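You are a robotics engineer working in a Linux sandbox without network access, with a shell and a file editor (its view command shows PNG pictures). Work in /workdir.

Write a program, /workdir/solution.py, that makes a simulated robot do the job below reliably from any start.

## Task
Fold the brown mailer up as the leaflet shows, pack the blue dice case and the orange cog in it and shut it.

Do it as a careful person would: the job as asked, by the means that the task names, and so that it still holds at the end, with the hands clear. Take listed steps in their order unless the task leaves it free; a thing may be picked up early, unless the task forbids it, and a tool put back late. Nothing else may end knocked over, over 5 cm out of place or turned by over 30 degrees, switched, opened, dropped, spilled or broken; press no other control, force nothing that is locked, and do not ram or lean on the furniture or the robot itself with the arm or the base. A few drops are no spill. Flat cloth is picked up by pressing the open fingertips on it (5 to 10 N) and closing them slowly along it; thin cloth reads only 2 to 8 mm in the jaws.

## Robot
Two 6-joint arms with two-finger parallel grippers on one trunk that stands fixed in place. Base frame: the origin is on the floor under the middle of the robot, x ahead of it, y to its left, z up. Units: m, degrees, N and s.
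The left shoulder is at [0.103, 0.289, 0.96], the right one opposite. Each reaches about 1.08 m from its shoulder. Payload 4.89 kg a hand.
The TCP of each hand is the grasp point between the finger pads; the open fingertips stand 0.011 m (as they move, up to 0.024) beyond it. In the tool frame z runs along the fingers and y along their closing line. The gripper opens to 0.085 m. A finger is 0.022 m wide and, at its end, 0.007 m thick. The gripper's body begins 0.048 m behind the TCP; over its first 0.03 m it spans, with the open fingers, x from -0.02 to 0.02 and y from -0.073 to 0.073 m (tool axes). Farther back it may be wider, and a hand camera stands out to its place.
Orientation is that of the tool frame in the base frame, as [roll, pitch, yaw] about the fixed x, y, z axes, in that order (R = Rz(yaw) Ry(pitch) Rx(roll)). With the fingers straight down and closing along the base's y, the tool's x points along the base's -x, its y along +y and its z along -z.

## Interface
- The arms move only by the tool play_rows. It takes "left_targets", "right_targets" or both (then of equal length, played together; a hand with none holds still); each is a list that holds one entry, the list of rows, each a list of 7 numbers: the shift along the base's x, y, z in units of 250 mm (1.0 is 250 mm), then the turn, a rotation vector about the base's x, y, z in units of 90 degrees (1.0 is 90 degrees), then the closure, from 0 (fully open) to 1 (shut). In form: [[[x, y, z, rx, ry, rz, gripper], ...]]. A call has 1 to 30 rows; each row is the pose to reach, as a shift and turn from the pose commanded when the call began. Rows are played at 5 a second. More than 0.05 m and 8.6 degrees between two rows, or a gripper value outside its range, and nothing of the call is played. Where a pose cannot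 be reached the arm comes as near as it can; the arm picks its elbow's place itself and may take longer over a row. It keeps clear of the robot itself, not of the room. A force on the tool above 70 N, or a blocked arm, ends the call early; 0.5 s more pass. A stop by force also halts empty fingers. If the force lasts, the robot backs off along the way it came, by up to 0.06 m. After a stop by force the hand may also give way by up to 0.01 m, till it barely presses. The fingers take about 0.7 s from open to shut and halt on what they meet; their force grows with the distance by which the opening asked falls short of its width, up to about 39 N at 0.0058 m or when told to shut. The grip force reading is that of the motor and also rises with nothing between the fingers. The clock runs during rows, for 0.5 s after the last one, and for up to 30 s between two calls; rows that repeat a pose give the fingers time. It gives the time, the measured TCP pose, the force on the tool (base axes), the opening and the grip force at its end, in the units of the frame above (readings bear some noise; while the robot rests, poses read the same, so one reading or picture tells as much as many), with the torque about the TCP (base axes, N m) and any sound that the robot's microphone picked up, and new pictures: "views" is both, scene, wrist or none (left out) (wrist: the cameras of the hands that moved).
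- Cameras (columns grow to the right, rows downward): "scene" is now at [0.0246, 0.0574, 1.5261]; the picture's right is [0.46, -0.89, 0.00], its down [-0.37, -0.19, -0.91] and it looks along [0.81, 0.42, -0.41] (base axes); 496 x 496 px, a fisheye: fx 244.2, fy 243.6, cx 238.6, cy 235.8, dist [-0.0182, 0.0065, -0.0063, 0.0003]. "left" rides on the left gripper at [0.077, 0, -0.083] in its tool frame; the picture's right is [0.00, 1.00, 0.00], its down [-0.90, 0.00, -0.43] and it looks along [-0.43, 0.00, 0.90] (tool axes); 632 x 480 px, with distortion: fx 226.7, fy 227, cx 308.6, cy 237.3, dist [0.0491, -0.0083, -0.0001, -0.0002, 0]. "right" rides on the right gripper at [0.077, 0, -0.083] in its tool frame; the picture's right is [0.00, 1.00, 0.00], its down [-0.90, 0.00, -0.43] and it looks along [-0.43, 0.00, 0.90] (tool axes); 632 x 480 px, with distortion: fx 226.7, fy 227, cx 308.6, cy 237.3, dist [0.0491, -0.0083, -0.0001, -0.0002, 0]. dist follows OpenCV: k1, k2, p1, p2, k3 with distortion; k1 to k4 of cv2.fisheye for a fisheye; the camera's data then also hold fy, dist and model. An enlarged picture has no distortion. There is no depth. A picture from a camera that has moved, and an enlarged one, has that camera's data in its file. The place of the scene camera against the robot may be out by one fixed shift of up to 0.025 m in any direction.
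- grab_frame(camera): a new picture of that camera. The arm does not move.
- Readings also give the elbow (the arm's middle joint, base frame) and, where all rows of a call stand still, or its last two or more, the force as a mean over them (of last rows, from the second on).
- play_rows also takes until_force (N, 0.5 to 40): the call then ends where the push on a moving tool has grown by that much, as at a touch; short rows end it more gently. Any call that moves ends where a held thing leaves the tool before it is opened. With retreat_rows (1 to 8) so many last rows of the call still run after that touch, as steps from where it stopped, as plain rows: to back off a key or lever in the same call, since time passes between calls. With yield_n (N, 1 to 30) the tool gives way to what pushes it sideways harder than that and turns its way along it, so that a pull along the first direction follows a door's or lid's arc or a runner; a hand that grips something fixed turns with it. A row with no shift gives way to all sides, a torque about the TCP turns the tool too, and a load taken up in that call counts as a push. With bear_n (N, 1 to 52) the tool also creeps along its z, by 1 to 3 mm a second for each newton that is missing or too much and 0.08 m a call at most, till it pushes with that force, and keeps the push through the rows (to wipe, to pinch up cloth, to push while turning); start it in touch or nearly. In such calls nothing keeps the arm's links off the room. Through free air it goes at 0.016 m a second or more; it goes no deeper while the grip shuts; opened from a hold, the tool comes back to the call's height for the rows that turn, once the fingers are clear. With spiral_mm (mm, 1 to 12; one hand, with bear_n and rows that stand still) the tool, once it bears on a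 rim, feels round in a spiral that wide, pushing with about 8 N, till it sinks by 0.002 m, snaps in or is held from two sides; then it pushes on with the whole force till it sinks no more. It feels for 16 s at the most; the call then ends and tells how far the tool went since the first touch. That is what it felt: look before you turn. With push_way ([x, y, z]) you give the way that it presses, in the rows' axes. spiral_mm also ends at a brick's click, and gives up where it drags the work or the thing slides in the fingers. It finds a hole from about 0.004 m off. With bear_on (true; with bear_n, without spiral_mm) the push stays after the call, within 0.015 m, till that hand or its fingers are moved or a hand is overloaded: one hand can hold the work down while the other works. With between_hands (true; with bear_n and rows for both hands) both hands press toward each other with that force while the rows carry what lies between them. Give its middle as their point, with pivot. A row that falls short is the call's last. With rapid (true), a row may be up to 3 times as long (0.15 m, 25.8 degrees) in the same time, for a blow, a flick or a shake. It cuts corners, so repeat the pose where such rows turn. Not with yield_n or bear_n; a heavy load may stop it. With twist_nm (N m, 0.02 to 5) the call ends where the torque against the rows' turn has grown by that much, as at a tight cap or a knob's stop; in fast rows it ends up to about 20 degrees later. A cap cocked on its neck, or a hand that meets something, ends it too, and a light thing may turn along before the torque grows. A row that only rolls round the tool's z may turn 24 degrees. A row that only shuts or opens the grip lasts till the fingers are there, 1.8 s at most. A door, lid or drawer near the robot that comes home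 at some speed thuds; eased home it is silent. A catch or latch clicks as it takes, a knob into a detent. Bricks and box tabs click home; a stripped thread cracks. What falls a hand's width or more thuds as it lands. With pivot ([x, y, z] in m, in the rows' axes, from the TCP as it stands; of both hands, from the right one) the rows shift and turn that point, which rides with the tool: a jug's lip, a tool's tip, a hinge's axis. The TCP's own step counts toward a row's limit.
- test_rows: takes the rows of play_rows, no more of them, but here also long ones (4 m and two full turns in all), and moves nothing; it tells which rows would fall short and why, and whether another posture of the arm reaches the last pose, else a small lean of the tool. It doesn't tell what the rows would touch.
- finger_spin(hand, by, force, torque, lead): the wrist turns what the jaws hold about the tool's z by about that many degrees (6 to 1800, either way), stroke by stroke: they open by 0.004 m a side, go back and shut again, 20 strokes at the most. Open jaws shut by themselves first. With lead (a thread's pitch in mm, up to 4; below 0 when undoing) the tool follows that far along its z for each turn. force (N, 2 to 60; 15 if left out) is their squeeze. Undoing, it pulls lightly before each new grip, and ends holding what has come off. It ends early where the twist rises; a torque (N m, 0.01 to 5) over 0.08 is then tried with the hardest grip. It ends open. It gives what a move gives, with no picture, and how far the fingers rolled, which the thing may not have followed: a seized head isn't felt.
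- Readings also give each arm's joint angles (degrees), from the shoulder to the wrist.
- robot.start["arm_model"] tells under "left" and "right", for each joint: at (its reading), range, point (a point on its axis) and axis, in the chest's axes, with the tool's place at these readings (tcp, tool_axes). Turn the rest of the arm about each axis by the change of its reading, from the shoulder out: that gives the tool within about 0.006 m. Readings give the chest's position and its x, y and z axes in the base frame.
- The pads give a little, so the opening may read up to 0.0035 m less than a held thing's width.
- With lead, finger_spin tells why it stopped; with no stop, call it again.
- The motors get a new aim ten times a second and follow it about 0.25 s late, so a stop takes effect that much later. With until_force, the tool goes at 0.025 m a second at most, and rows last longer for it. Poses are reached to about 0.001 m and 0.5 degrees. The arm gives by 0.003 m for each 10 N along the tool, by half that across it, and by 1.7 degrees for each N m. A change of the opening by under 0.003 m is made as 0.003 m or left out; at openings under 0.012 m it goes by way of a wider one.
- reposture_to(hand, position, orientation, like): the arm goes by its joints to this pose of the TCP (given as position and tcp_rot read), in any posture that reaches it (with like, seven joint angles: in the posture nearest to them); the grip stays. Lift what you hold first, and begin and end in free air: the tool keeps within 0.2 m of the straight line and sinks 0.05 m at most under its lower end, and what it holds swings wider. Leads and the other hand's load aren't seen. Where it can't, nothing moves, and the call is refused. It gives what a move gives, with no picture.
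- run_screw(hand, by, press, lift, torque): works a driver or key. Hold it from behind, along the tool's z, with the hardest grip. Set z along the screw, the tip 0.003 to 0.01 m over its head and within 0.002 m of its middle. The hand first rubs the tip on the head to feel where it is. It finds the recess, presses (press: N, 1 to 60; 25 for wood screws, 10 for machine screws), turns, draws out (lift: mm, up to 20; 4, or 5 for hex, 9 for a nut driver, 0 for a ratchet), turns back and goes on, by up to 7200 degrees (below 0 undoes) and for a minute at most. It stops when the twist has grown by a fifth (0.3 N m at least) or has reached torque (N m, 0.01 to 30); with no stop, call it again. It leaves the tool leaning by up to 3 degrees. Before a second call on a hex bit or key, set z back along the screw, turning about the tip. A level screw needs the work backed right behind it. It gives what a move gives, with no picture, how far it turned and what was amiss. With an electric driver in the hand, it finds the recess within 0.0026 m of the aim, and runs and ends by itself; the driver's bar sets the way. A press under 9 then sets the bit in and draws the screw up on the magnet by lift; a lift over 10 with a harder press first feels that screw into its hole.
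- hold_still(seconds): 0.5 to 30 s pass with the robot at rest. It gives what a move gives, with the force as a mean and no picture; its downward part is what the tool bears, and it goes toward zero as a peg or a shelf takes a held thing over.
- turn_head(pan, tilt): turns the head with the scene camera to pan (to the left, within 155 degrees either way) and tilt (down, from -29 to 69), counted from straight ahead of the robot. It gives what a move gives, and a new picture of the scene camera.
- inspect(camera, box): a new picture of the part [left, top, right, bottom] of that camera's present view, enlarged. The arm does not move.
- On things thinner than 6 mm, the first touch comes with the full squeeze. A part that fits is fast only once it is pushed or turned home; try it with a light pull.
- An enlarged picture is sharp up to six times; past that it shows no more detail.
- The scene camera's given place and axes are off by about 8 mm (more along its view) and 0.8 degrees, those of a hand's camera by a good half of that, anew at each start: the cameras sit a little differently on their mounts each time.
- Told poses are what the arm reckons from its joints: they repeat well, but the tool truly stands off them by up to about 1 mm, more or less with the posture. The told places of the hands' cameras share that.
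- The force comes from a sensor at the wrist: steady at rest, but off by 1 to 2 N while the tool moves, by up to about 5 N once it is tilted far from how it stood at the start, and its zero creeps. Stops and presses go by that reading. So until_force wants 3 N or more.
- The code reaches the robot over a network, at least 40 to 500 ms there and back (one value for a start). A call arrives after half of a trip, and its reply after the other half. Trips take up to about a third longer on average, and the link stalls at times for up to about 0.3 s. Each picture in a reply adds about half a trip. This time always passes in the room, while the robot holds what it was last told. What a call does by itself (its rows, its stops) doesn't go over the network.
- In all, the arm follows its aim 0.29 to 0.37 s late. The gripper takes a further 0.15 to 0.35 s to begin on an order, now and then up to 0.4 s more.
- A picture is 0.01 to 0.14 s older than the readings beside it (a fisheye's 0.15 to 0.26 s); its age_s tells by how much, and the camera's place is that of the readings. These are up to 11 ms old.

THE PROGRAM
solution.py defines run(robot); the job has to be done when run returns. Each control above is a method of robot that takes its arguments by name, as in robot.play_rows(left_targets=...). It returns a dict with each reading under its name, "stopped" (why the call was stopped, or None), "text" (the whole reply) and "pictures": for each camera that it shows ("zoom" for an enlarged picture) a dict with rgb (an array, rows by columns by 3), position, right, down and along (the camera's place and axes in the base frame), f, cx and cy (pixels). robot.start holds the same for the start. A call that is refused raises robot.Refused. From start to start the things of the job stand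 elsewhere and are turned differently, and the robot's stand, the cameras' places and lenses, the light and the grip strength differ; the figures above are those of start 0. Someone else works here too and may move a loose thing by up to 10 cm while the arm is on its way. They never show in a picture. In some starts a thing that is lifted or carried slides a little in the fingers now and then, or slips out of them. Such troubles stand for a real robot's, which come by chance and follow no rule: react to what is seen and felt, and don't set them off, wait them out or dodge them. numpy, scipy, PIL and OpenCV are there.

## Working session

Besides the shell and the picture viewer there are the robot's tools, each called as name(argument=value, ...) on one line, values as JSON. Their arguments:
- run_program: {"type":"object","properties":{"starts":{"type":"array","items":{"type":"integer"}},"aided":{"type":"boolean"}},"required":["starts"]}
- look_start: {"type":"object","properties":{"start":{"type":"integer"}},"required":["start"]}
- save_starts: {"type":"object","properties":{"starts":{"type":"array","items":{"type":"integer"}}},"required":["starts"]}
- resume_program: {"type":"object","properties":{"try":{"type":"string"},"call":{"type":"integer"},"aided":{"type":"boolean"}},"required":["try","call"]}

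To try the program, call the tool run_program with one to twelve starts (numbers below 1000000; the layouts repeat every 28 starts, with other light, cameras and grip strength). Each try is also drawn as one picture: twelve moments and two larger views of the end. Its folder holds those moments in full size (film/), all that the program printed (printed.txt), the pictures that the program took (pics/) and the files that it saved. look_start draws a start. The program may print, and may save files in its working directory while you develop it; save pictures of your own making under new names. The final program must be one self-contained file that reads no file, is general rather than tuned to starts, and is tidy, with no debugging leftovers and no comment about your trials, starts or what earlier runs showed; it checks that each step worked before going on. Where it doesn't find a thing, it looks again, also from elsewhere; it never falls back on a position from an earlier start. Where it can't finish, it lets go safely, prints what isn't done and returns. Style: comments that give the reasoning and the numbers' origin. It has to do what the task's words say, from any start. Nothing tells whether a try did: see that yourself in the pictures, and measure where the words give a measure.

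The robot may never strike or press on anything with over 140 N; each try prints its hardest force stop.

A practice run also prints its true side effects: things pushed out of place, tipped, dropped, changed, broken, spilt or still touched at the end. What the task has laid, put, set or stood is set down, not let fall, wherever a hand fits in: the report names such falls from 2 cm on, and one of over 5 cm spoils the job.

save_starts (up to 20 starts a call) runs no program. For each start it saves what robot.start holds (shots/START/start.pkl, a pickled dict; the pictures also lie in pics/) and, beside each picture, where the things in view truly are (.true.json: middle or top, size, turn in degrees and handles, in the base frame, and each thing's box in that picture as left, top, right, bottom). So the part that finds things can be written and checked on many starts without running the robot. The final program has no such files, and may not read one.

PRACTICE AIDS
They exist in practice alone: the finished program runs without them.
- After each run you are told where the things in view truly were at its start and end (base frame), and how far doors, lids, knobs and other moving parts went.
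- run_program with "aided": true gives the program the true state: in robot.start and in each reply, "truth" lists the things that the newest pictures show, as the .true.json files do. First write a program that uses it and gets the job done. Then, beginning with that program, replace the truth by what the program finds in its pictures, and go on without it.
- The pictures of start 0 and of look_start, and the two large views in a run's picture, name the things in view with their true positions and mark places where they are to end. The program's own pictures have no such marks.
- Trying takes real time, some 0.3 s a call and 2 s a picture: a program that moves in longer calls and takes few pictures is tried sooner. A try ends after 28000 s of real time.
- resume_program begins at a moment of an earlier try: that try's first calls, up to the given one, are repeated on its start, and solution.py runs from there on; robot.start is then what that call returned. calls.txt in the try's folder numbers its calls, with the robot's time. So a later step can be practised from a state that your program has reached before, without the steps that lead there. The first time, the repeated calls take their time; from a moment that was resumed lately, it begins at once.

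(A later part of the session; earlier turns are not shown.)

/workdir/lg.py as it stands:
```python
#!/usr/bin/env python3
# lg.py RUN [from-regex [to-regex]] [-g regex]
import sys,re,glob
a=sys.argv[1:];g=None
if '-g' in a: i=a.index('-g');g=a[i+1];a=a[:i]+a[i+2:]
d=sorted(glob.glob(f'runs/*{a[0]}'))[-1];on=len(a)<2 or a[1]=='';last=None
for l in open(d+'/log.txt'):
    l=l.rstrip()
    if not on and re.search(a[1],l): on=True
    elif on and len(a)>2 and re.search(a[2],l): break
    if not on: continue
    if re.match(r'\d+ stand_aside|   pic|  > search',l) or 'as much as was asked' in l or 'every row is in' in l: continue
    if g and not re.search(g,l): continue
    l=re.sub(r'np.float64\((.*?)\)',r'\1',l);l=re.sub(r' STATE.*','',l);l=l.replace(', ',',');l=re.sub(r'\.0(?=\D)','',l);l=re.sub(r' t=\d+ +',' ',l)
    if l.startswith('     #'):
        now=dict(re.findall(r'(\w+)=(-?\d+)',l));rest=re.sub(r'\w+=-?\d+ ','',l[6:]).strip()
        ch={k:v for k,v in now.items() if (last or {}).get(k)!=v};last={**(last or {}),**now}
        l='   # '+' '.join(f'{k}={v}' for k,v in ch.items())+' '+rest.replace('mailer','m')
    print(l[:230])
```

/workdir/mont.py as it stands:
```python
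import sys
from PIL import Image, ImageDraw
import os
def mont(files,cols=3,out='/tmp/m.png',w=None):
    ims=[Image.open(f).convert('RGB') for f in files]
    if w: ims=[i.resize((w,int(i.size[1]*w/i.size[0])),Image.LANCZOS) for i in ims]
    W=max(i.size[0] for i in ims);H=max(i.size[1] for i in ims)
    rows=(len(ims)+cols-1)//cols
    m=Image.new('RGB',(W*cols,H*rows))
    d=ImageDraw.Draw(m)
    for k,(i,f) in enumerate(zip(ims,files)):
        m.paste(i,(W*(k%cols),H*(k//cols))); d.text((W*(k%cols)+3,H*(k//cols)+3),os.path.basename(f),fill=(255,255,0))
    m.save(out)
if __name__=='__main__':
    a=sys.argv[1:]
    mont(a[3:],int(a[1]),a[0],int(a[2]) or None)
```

```bash
cd /workdir; echo 16; ./lg.py 033_start16 'set_long_walls' 'crease_wall 20' | head -24; echo 8; ./lg.py 033_start8 'square_up' 'seesaw' -g '==|>|#|!|:84|:83[68]'; ls runs/033_start27/pics | head -20; ls runs/033_start8/film
```

```text
16
== set_long_walls () after call 91
92 set_long_walls:1020 | l [-179,0.1,13.3] F[0.2,-0.2,0.3] w70.1
   # BW=31 FW=58 LFE=-2 m[-2,7,1]/1
94 set_long_walls:1021 | l [-178.7,1.1,4.7] F[4.3,-4.1,34.3] w72.7
   #  m[-2,7,2]/1
97 set_long_walls:1025 | r [30,-74.4,149.1] F[0.4,-0.1,0.4] w0.0
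   # BW=25 LFE=-1 RWT=1 m[-2,7,2]/1
99 set_long_walls:1027 | r [-0.1,35.9,40.7] F[0.2,0.4,-0.1] w0.0
   #  m[-2,7,2]/1
101 set_long_walls:1029 | r [-0.2,24.7,32.4] F[0.3,0.5,0.2] w0.0
   #  m[-2,7,2]/1
103 crease_wall:1005 | r [-0.3,14.7,13.9] F[-0.1,0.3,0.3] w0.0
   #  m[-2,7,2]/1
  > crease_wall 0.30000000000000004
106 set_long_walls:1032 | r [-0.3,111.6,263] F[0.4,-0.2,-0.2] w0.0
   # TF=1 m[-2,7,2]/1
108 set_long_walls:1038 | r [-0.8,-121.2,34.6] F[0.8,-1.4,0.2] w0.0
   # RIW=1 m[-2,7,2]/1
110 set_long_walls:1040 | r [-0.6,-27.2,31.4] F[0.8,-3.6,3.2] w0.0
   # FW=132 m[-2,7,2]/1
112 crease_wall:1005 | r [-0.8,-16.7,21.3] F[3.9,-8.8,22.5] w0.0
   # BW=26 FW=149 LFE=-27 RFE=-27 m[-2,9,1]/2
114 crease_wall:1013 | r [-1.3,-15.3,18.6] F[4.1,-7.9,23.5] w0.0
   # FW=153 LFE=-42 RFE=-42 m[-2,9,1]/2
8
== square_up () after call 44
  > fit_mailer ([619.8,-127.8,740],-43.1)
  > locate moved ([0.3,-0.1,0],0)
   #  m[10,13,1]/0 case[192,-254,9]/43 cog[-426,386,8]/160
52 slide_blank:836 | l [-153.3,71.8,-0.2] F[-21.3,12.8,7.4] w0 | r [153.8,-70.8,-1.5] F[20.8,-9.8,1.1] w0.0
53 slide_blank:838 | l [-229.2,170.7,-0] F[-9.4,18.9,4] w0 | r [-120.8,-147.4,-0.9] F[10.7,-17.9,6.4] w0.0
54 slide_blank:844 | l [-152.7,71.8,-0.1] F[-12,4.2,-0.4] w0 | r [152.4,-70.9,-1] F[12.2,-4.2,3.6] w0.0
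55 slide_blank:845 | l [-151.9,69.3,0.9] F[-22.3,9.5,0] w0 | r [152.3,-70.6,-1] F[23.1,-12.6,7.2] w0.0
  > slide_blank ([498.9,0.1,739.2],-90)
  > fit_mailer ([490.4,-11.8,740],-90.6)
  > locate moved ([12.2,-9.2,0],-0.7)
   #  m[-3,16,2]/-0 case[431,100,9]/91 cog[-458,78,8]/-152
  > fit_mailer ([490.4,-11.9,740],-90.7)
  > locate moved ([0.1,0,0],-0.1)
   # RFE=1 m[-3,16,2]/-0 case[431,101,9]/91 cog[-458,77,8]/-152
67 slide_blank:836 | l [-153.4,-71.8,-0] F[-22.2,-15.8,9.3] w0 | r [153.5,71.4,-1.2] F[21.8,10.3,1.2] w0.0
68 slide_blank:838 | l [-164.5,-63,-0.2] F[-22.2,-11.2,8] w0 | r [140.4,81.8,-1.2] F[21.4,8.6,2.5] w0.0
69 slide_blank:844 | l [-153.2,-71.2,-0.2] F[-13.5,-5.2,3.5] w0 | r [153.2,71.7,-1.1] F[13.6,6.4,-0.2] w0.0
70 slide_blank:845 | l [-152.2,-69.8,-0.2] F[-23.5,-13.1,6.1] w0 | r [152.4,69.1,-0.5] F[22.2,9.5,0.5] w0.0
  > slide_blank ([499.2,0.3,739.4],-89.9)
  > fit_mailer ([491.2,6.7,740],-89.2)
  > locate moved ([-6.4,-8.3,0],0.6)
   #  m[-2,15,2]/0 case[452,89,9]/89 cog[-437,88,8]/-154
  > fit_mailer ([490.9,6.1,739.4],-89)
  > find_table ([343.5,0,739.4],-89.9)
  > fit_mailer ([491,6.9,739.9],-89.2)
  > calibrate_head (True,[22,0.4,-3.5],[-1.03,-0.2,0.78])
== start_long_walls () after call 79
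  > fit_mailer ([499.3,0.1,739.4],-89.9)
  > locate moved ([0.2,0.1,0],-0)
   #  m[-9,7,3]/1 case[444,86,10]/90 cog[-445,74,9]/-153
86 slide_blank:836 | l [-152.3,-71.7,0.6] F[-18.8,-13.7,8.4] w0 | r [152,70,-0.5] F[17.6,9.3,1.9] w0.0
87 slide_blank:838 | l [-149.3,-157.2,-0.5] F[-18.1,-6.4,2.9] w0 | r [157.2,-22.2,-0.6] F[17.2,8.7,1.1] w0.0
88 slide_blank:844 | l [-152.2,-71.8,0.3] F[-10.5,-5.4,-0.4] w0 | r [152,70.8,-0.6] F[10.1,5,0.6] w0.0
89 slide_blank:845 | l [-151.8,-69.9,-0.5] F[-23.1,-11,0.9] w0 | r [151.8,69.1,0.4] F[22.6,10.5,1] w0.0
  > slide_blank ([408.4,-4.2,739.2],-90.8)
  > fit_mailer ([408,-4.2,739.4],-90.5)
  > locate moved ([0.1,-0.8,0],0.3)
   #  m[-7,6,3]/0 case[438,182,10]/90 cog[-451,161,9]/-153
000_left.json
000_left.png
000_right.json
000_right.png
000_scene.json
000_scene.png
001_scene.json
001_scene.png
003_zoom.json
003_zoom.png
007_left.json
007_left.png
010_zoom.json
010_zoom.png
013_left.json
013_left.png
016_zoom.json
016_zoom.png
020_left.json
020_left.png
00_0s.png
01_6s.png
02_24s.png
03_37s.png
04_55s.png
05_73s.png
06_91s.png
07_104s.png
08_125s.png
09_140s.png
10_166s.png
11_180s.png
```

View /workdir/runs/033_start16/film.png

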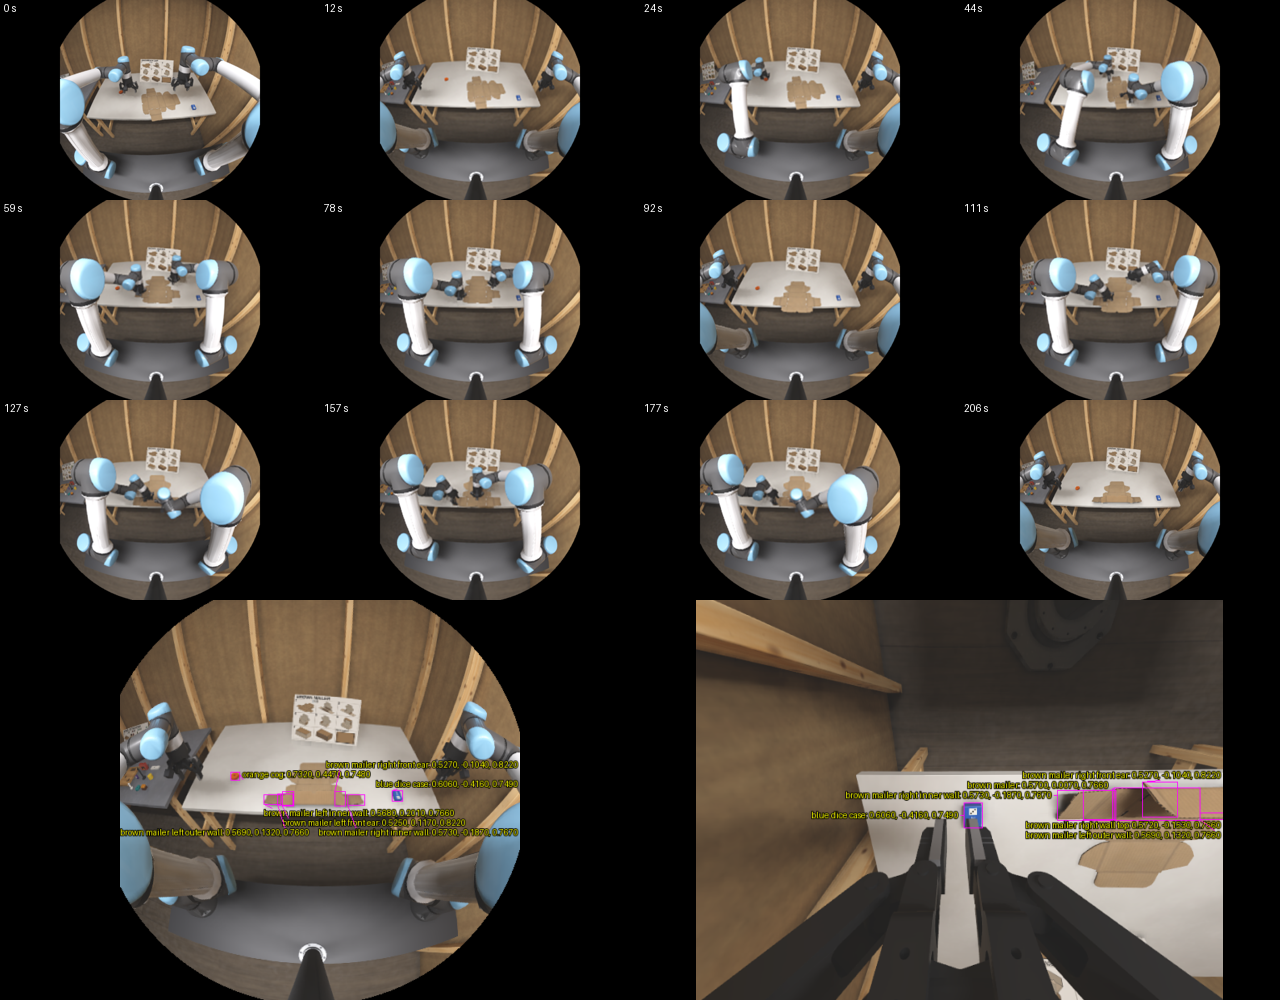

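```bash
cd /workdir; ./lg.py 033_start16 'square_up' 'set_long_walls' -g '==|>|!|:845|# .*case'; tail -8 runs/033_start8/calls.txt | cut -c1-400; python3 mont.py /tmp/m.png 2 632 runs/033_start27/pics/007_left.png $(ls runs/033_start22/pics/*right.png | tail -1)
```

```text
== square_up () after call 26
  > fit_mailer ([702.2,-6.8,740],-171.7)
  > locate moved ([-0.2,0,0],-0)
   #  m[-6,1,1]/-0 case[154,391,9]/-6 cog[-95,-445,8]/-20
38 slide_blank:845 | l [-146,-66.2,-0.8] F[-4.8,-3.6,2.1] w0 | r [146.9,65.9,0.4] F[4.6,2.6,0.1] w0.0
  > slide_blank ([659.2,0.4,739.6],-90)
  > fit_mailer ([656.4,1.3,740],-89.8)
  > locate moved ([-0.4,-2.9,0],-0.1)
   #  m[0,6,2]/-0 case[417,-52,9]/-88 cog[-445,77,8]/-102
  > fit_mailer ([657.1,-1.9,739.6],-89.9)
  > find_table ([503.4,0,739.6],-89.7)
  > fit_mailer ([657.6,1,738.9],-89.7)
  > calibrate_head (True,[-3.6,-13.7,-9],[-0.18,0.02,-1.29])
== start_long_walls () after call 47
  > fit_mailer ([659.1,0.5,739.6],-90)
  > locate moved ([-0.1,-0.1,0],-0)
   #  m[-0,3,2]/-0 case[416,-53,9]/-88 cog[-446,73,8]/-102
57 slide_blank:845 | l [-144.4,-65.6,0.6] F[-0.3,0.1,0.7] w0 | r [145,65.9,1.6] F[1.5,1,1.6] w0.0
  > slide_blank None
  > fit_mailer ([561.4,3.7,739.6],-90.3)
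  > locate moved ([-0.9,-1.1,0],-0.6)
   #  m[-1,3,2]/-1 case[419,47,9]/-88 cog[-444,168,8]/-102
  > seesaw True
  > fit_mailer ([556,4.6,739.6],-90.8)
  > locate moved ([-0.9,-5.4,0],-0.5)
   # FW=58 LFE=-2 m[-2,7,1]/1 case[420,56,9]/-87 cog[-445,170,8]/-101
134 168.9 s play_rows
135 169.9 s play_rows
136 171.0 s play_rows
137 173.1 s play_rows
138 174.1 s play_rows
139 176.0 s play_rows
140 177.1 s play_rows
141 179.9 s play_rows
```

View /tmp/m.png

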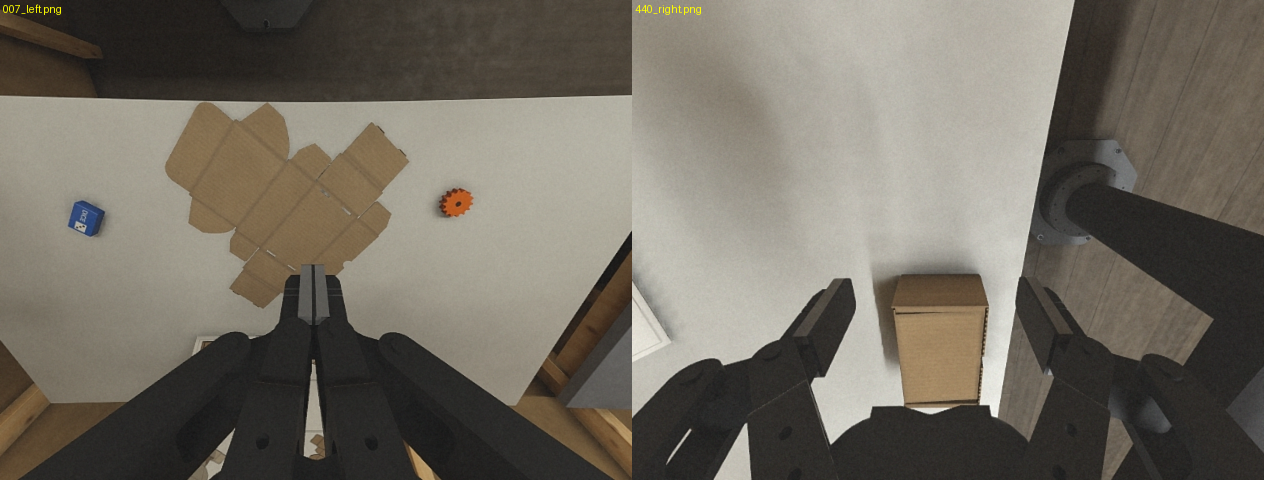

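```bash
cd /workdir; ./lg.py 033_start22 "fold_side \('left" -g '==|>|#|!|roll|put_in|pack|set_down|close_lid|crease_tuck|hold_end' | grep -v fit_mailer | cut -c1-170
```

```text
== fold_side ('left',) after call 218
  > locate moved ([-0.1,0.6,0],-0.1)
   # BW=84 FW=90 LBE=93 LFE=91 RBE=94 RFE=91 m[-0,-0,3]/-1 case[419,234,10]/-157 cog[-443,114,9]/48
   #  m[-0,-0,3]/-1
   # FW=91 m[-0,4,25]/0/t24
   #  m[-0,4,25]/0/t24
   # FW=90 LIW=5 LOW=11 LWT=6 m[1,-1,3]/-1
   #  m[1,-1,3]/-1
  > get_under_strip True
230 roll_strip:1194 | l [-87,-8.6,116.8] F[-0.8,-0.2,1.1] w0.0
   # LIW=8 LOW=90 LWT=9 m[1,-1,2]/-1
232 roll_strip:1196 | l [-78.9,-8.9,25] F[0.6,0.1,2.4] w35.2
   # BW=85 LBE=90 LIW=55 LWT=94 m[1,-1,2]/-1
   ! ['heard: click,click']
234 roll_strip:1200 | l [-91.4,-8.7,11.3] F[4.3,1.3,5.5] w12.0
   # BW=88 LFE=90 LIW=100 LWT=80 m[1,-1,2]/-1
236 roll_strip:1204 | l [-90.7,-9,80.3] F[-0.3,-0.2,-0.2] w29.9
   # LIW=99 m[1,-1,3]/-1
238 roll_strip:1206 | l [-90.4,-9.2,70.8] F[0.2,0.2,-0.3] w0.0
   #  m[1,-1,3]/-1
240 roll_strip:1207 | l [-89.2,-8.3,66.5] F[0.4,-3.5,18.6] w0.0
   # LIW=93 LWT=87 m[1,-1,2]/-1
242 roll_strip:1208 | l [-230.9,-39.2,149.7] F[-0.2,0.5,0] w0.0
   #  m[-0,-0,3]/-1
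  > roll_strip True
  > locate moved ([0.6,0.2,0],-0.7)
   #  m[-1,-1,3]/0 case[416,239,10]/-156 cog[-445,108,9]/49
   #  m[0,0,3]/0
== fold_side ('right',) after call 249
  > locate moved ([-0,1.8,0],-0.7)
   #  m[0,-2,3]/1 case[413,242,10]/-155 cog[-446,101,9]/50
   #  m[0,-2,3]/1
   # FW=91 m[0,1,26]/-0/t24
   # ROW=1 m[0,1,26]/-0/t24
   # RIW=6 ROW=11 RWT=6 m[-1,-4,4]/1/t1
   #  m[-1,-4,3]/1/t1
  > get_under_strip True
261 roll_strip:1194 | r [86.3,-10,117.2] F[0.6,1.1,0.9] w0.0
   # FW=90 RIW=9 ROW=90 RWT=10 m[-1,-3,3]/1
263 roll_strip:1196 | r [78,-9.7,25.4] F[-1.2,0.4,3] w35.2
   # RBE=93 RIW=47 RWT=99 m[-1,-3,3]/1
   ! ['heard: click,click','stopped in row 20 (right hand): the held thing left the tool; the commanded pose is now the measured one']
266 roll_strip:1200 | r [91.5,-9.9,10.2] F[-0.3,1.6,2.8] w12.0
   # RBE=90 RFE=90 RIW=100 RWT=80 m[-1,-3,3]/1
268 roll_strip:1204 | r [89.1,-9.9,80.1] F[-0.3,0.4,-0.4] w29.7
   # RIW=99 m[-1,-3,3]/1
270 roll_strip:1206 | r [89.3,-10.2,71.5] F[-0.3,0.4,0.7] w0.0
   #  m[-1,-3,3]/1
272 roll_strip:1207 | r [88.6,-9.8,65.4] F[-1,-2.3,17.4] w0.0
   # RIW=92 RWT=88 m[-1,-3,2]/1
274 roll_strip:1208 | r [230,-39.6,149.9] F[-0.7,0.5,0.1] w0.0
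   # BW=89 m[-1,-3,3]/1
  > roll_strip True
== pack () after call 277
  > locate moved ([-0.3,-3.7,0],1)
   #  m[-0,-1,2]/-0 case[418,238,10]/-156 cog[-444,113,9]/49
  > find_thing ('the blue dice case',([815.6,-411.2,739.1],-66.6),[([0.815,-0.413,0.749],114,0)])
  > find_thing ('the blue dice case',([811.3,-411.2,739.1],-66.6),[([0.815,-0.413,0.749],114,0)])
286 put_in:1261 | r [210.1,-3.8,21.7] F[-0.2,0.6,0.5] w40.0
  > locate moved ([-0.1,0.1,0],-0)
   #  m[-0,-1,2]/-0 case[210,0,25]/-90 cog[-444,113,9]/49
288 put_in:1264 | r [-0.2,-3.2,87.3] F[-0.2,0.6,0.8] w40.0
  > find_thing ('the blue dice case',([567.3,2.2,820.1],0.2),[([0.575,0.004,0.83],-180,0)])
291 put_in:1270 | r [0.2,-0,87.3] F[-0.8,0.3,0.6] w40.0
292 put_in:1271 | r [-0.1,-0.1,24.9] F[-0.7,1,0.3] w40.0
293 set_down:749 touch | r [-0,0.1,9.7] F[-0.9,0.8,1.7] w40.0
  > find_thing ('the blue dice case',([578.1,1.7,742.1],0.2),[([0.579,0.004,0.752],-180,0)])
299 pack:1302 | r [-40.5,0.1,34.6] F[-0.6,0.8,0.8] w0.0
300 pack:1303 | r [-40.4,-0,11.5] F[-0.5,0.9,1.4] w0.0
301 pack:1304 | r [19.4,-0.1,11] F[-1,0.8,0.7] w0.0
302 pack:1305 | r [13.9,-0.2,111] F[-0.4,0.4,0.2] w0.0
  > locate moved ([0.2,0.1,0],0.1)
   #  m[0,-1,2]/-0 case[50,8,13]/-86 cog[-444,113,9]/49
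  > find_thing ('the blue dice case',([582.4,-49.5,742.1],4.9),[([0.583,-0.046,0.752],-176,0)])
  > locate moved ([-0,0,0],-0.1)
   #  m[0,-1,2]/-0 case[50,8,13]/-86 cog[-444,113,9]/49
  > find_thing ('the orange cog',([685.7,447.6,739.1],90.2),[([0.686,0.448,0.748],-41,0)])
  > find_thing ('the orange cog',([684.7,442.8,739.1],-57.8),[([0.686,0.448,0.748],-41,0)])
317 put_in:1261 | l [-210.5,-5.1,22.7] F[-0.8,0.8,0.1] w50.8
  > locate moved ([-0.1,-0,0],0)
   #  m[1,-1,2]/-0 case[50,8,13]/-86 cog[-210,-2,25]/48
319 put_in:1264 | l [-15.1,-5,88.4] F[-0.1,1,0.6] w50.8
  > find_thing ('the orange cog',([573.7,15.1,820.1],5.5),[([0.572,0.019,0.831],-41,0)])
322 put_in:1270 | l [-15.5,-6.9,88.5] F[-0.1,1.9,0.2] w50.8
323 put_in:1271 | l [-15.4,-7.3,25.8] F[-0.1,1.2,0.4] w50.8
324 set_down:749 touch | l [-15.2,-7,9.7] F[0.2,0.8,1.2] w50.8
  > find_thing ('the orange cog',([569.2,14.7,742.1],-84.5),[([0.57,0.019,0.751],-41,0)])
== shut () after call 330
  > locate moved ([0.2,-0,0],-0)
   #  m[0,-1,2]/-0 case[49,8,13]/-86 cog[-16,-5,12]/49
   #  m[0,1,3]/-0
   #  m[1,1,2]/-0
  > locate moved ([0.5,1.4,0],0.2)
   #  m[0,-1,2]/-0 case[49,8,13]/-86 cog[-16,-5,12]/49
   #  m[0,-1,2]/-0
   # L=-2 LLW=158 m[0,0,2]/-0
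   #  m[0,0,3]/-0
  > locate moved ([-0.2,-1.5,0],-0)
   # LLW=92 m[0,-1,2]/-0 case[50,8,13]/-86 cog[-16,-5,12]/49
   # LLW=91 m[-2,1,3]/-0
   #  m[-1,1,3]/-0
  > locate moved ([-1.7,1.3,0],-0.2)
   #  m[0,-1,3]/0 case[50,7,13]/-86 cog[-15,-6,12]/49
   #  m[0,-1,3]/0
   # RLW=160 m[-1,0,3]/0
   # L=-1 m[-1,0,3]/0
  > locate moved ([-1.1,-2.6,0],0.4)
   # RLW=92 m[-1,-1,2]/-0 case[49,8,13]/-86 cog[-16,-6,12]/49
364 hold_end:1372 | l [-101.8,4.8,61.7] F[1.4,1.1,1.1] w29.9
365 hold_end:1373 | l [-101.6,5.3,53.6] F[1.9,-5.8,28.8] w33.1
  > locate moved ([-0.4,0.5,0],0.1)
   # LIW=90 LWT=90 m[-0,-1,2]/-0 case[50,7,13]/-86 cog[-15,-7,12]/49
367 crease_tuck:1385 | r [-0.5,55.3,229.3] F[0.1,0.1,0] w20.5
   # LIW=89 LWT=92 m[-0,-1,2]/-0
369 crease_tuck:1387 | r [-0.5,29.9,223.8] F[1,0.8,8.5] w20.5
   # BW=90 L=7 TF=2 m[-0,-1,2]/-0
371 crease_tuck:1388 | r [-0.6,-7.6,202.9] F[-0,-0.4,5.5] w20.5
   # L=8 TF=45 m[-0,-1,2]/-0
373 crease_tuck:1389 | r [-0.4,-29.3,164] F[-0.5,0.1,3.6] w20.0
   # BW=91 L=11 TF=83 m[-0,-1,2]/-0
375 crease_tuck:1390 | r [-0.1,18.8,241.6] F[-0.1,0.5,0] w20.5
   # L=2 TF=45 m[-0,-1,2]/-0
377 close_lid:1416 | r [0.3,59.5,198.3] F[0.1,0.7,0.7] w62.3
   #  m[-0,-1,2]/-0
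379 close_lid:1419 | r [-0.2,-16.2,76.6] F[-0.5,-1,2.4] w62.8
   # L=63 TF=110 m[-0,-1,2]/-0
381 close_lid:1421 | r [0.7,-29.4,79.2] F[-0.8,5.1,3] w62.8
   # FW=89 L=66 TF=105 m[-0,-1,2]/-0
383 close_lid:1422 | r [0.5,-34,56.4] F[-0.3,0.2,5.8] w62.3
   # L=91 TF=88 m[-0,-1,2]/-0
385 close_lid:1423 | r [230,-20.2,199.6] F[-0.4,1,0.6] w62.1
   # LIW=88 m[-0,-1,2]/-0
  > locate moved ([-0.9,-0.2,0],0.2)
   #  m[-0,-1,2]/-1 case[50,7,13]/-87 cog[-15,-6,12]/48
  > lid_is_down False
```

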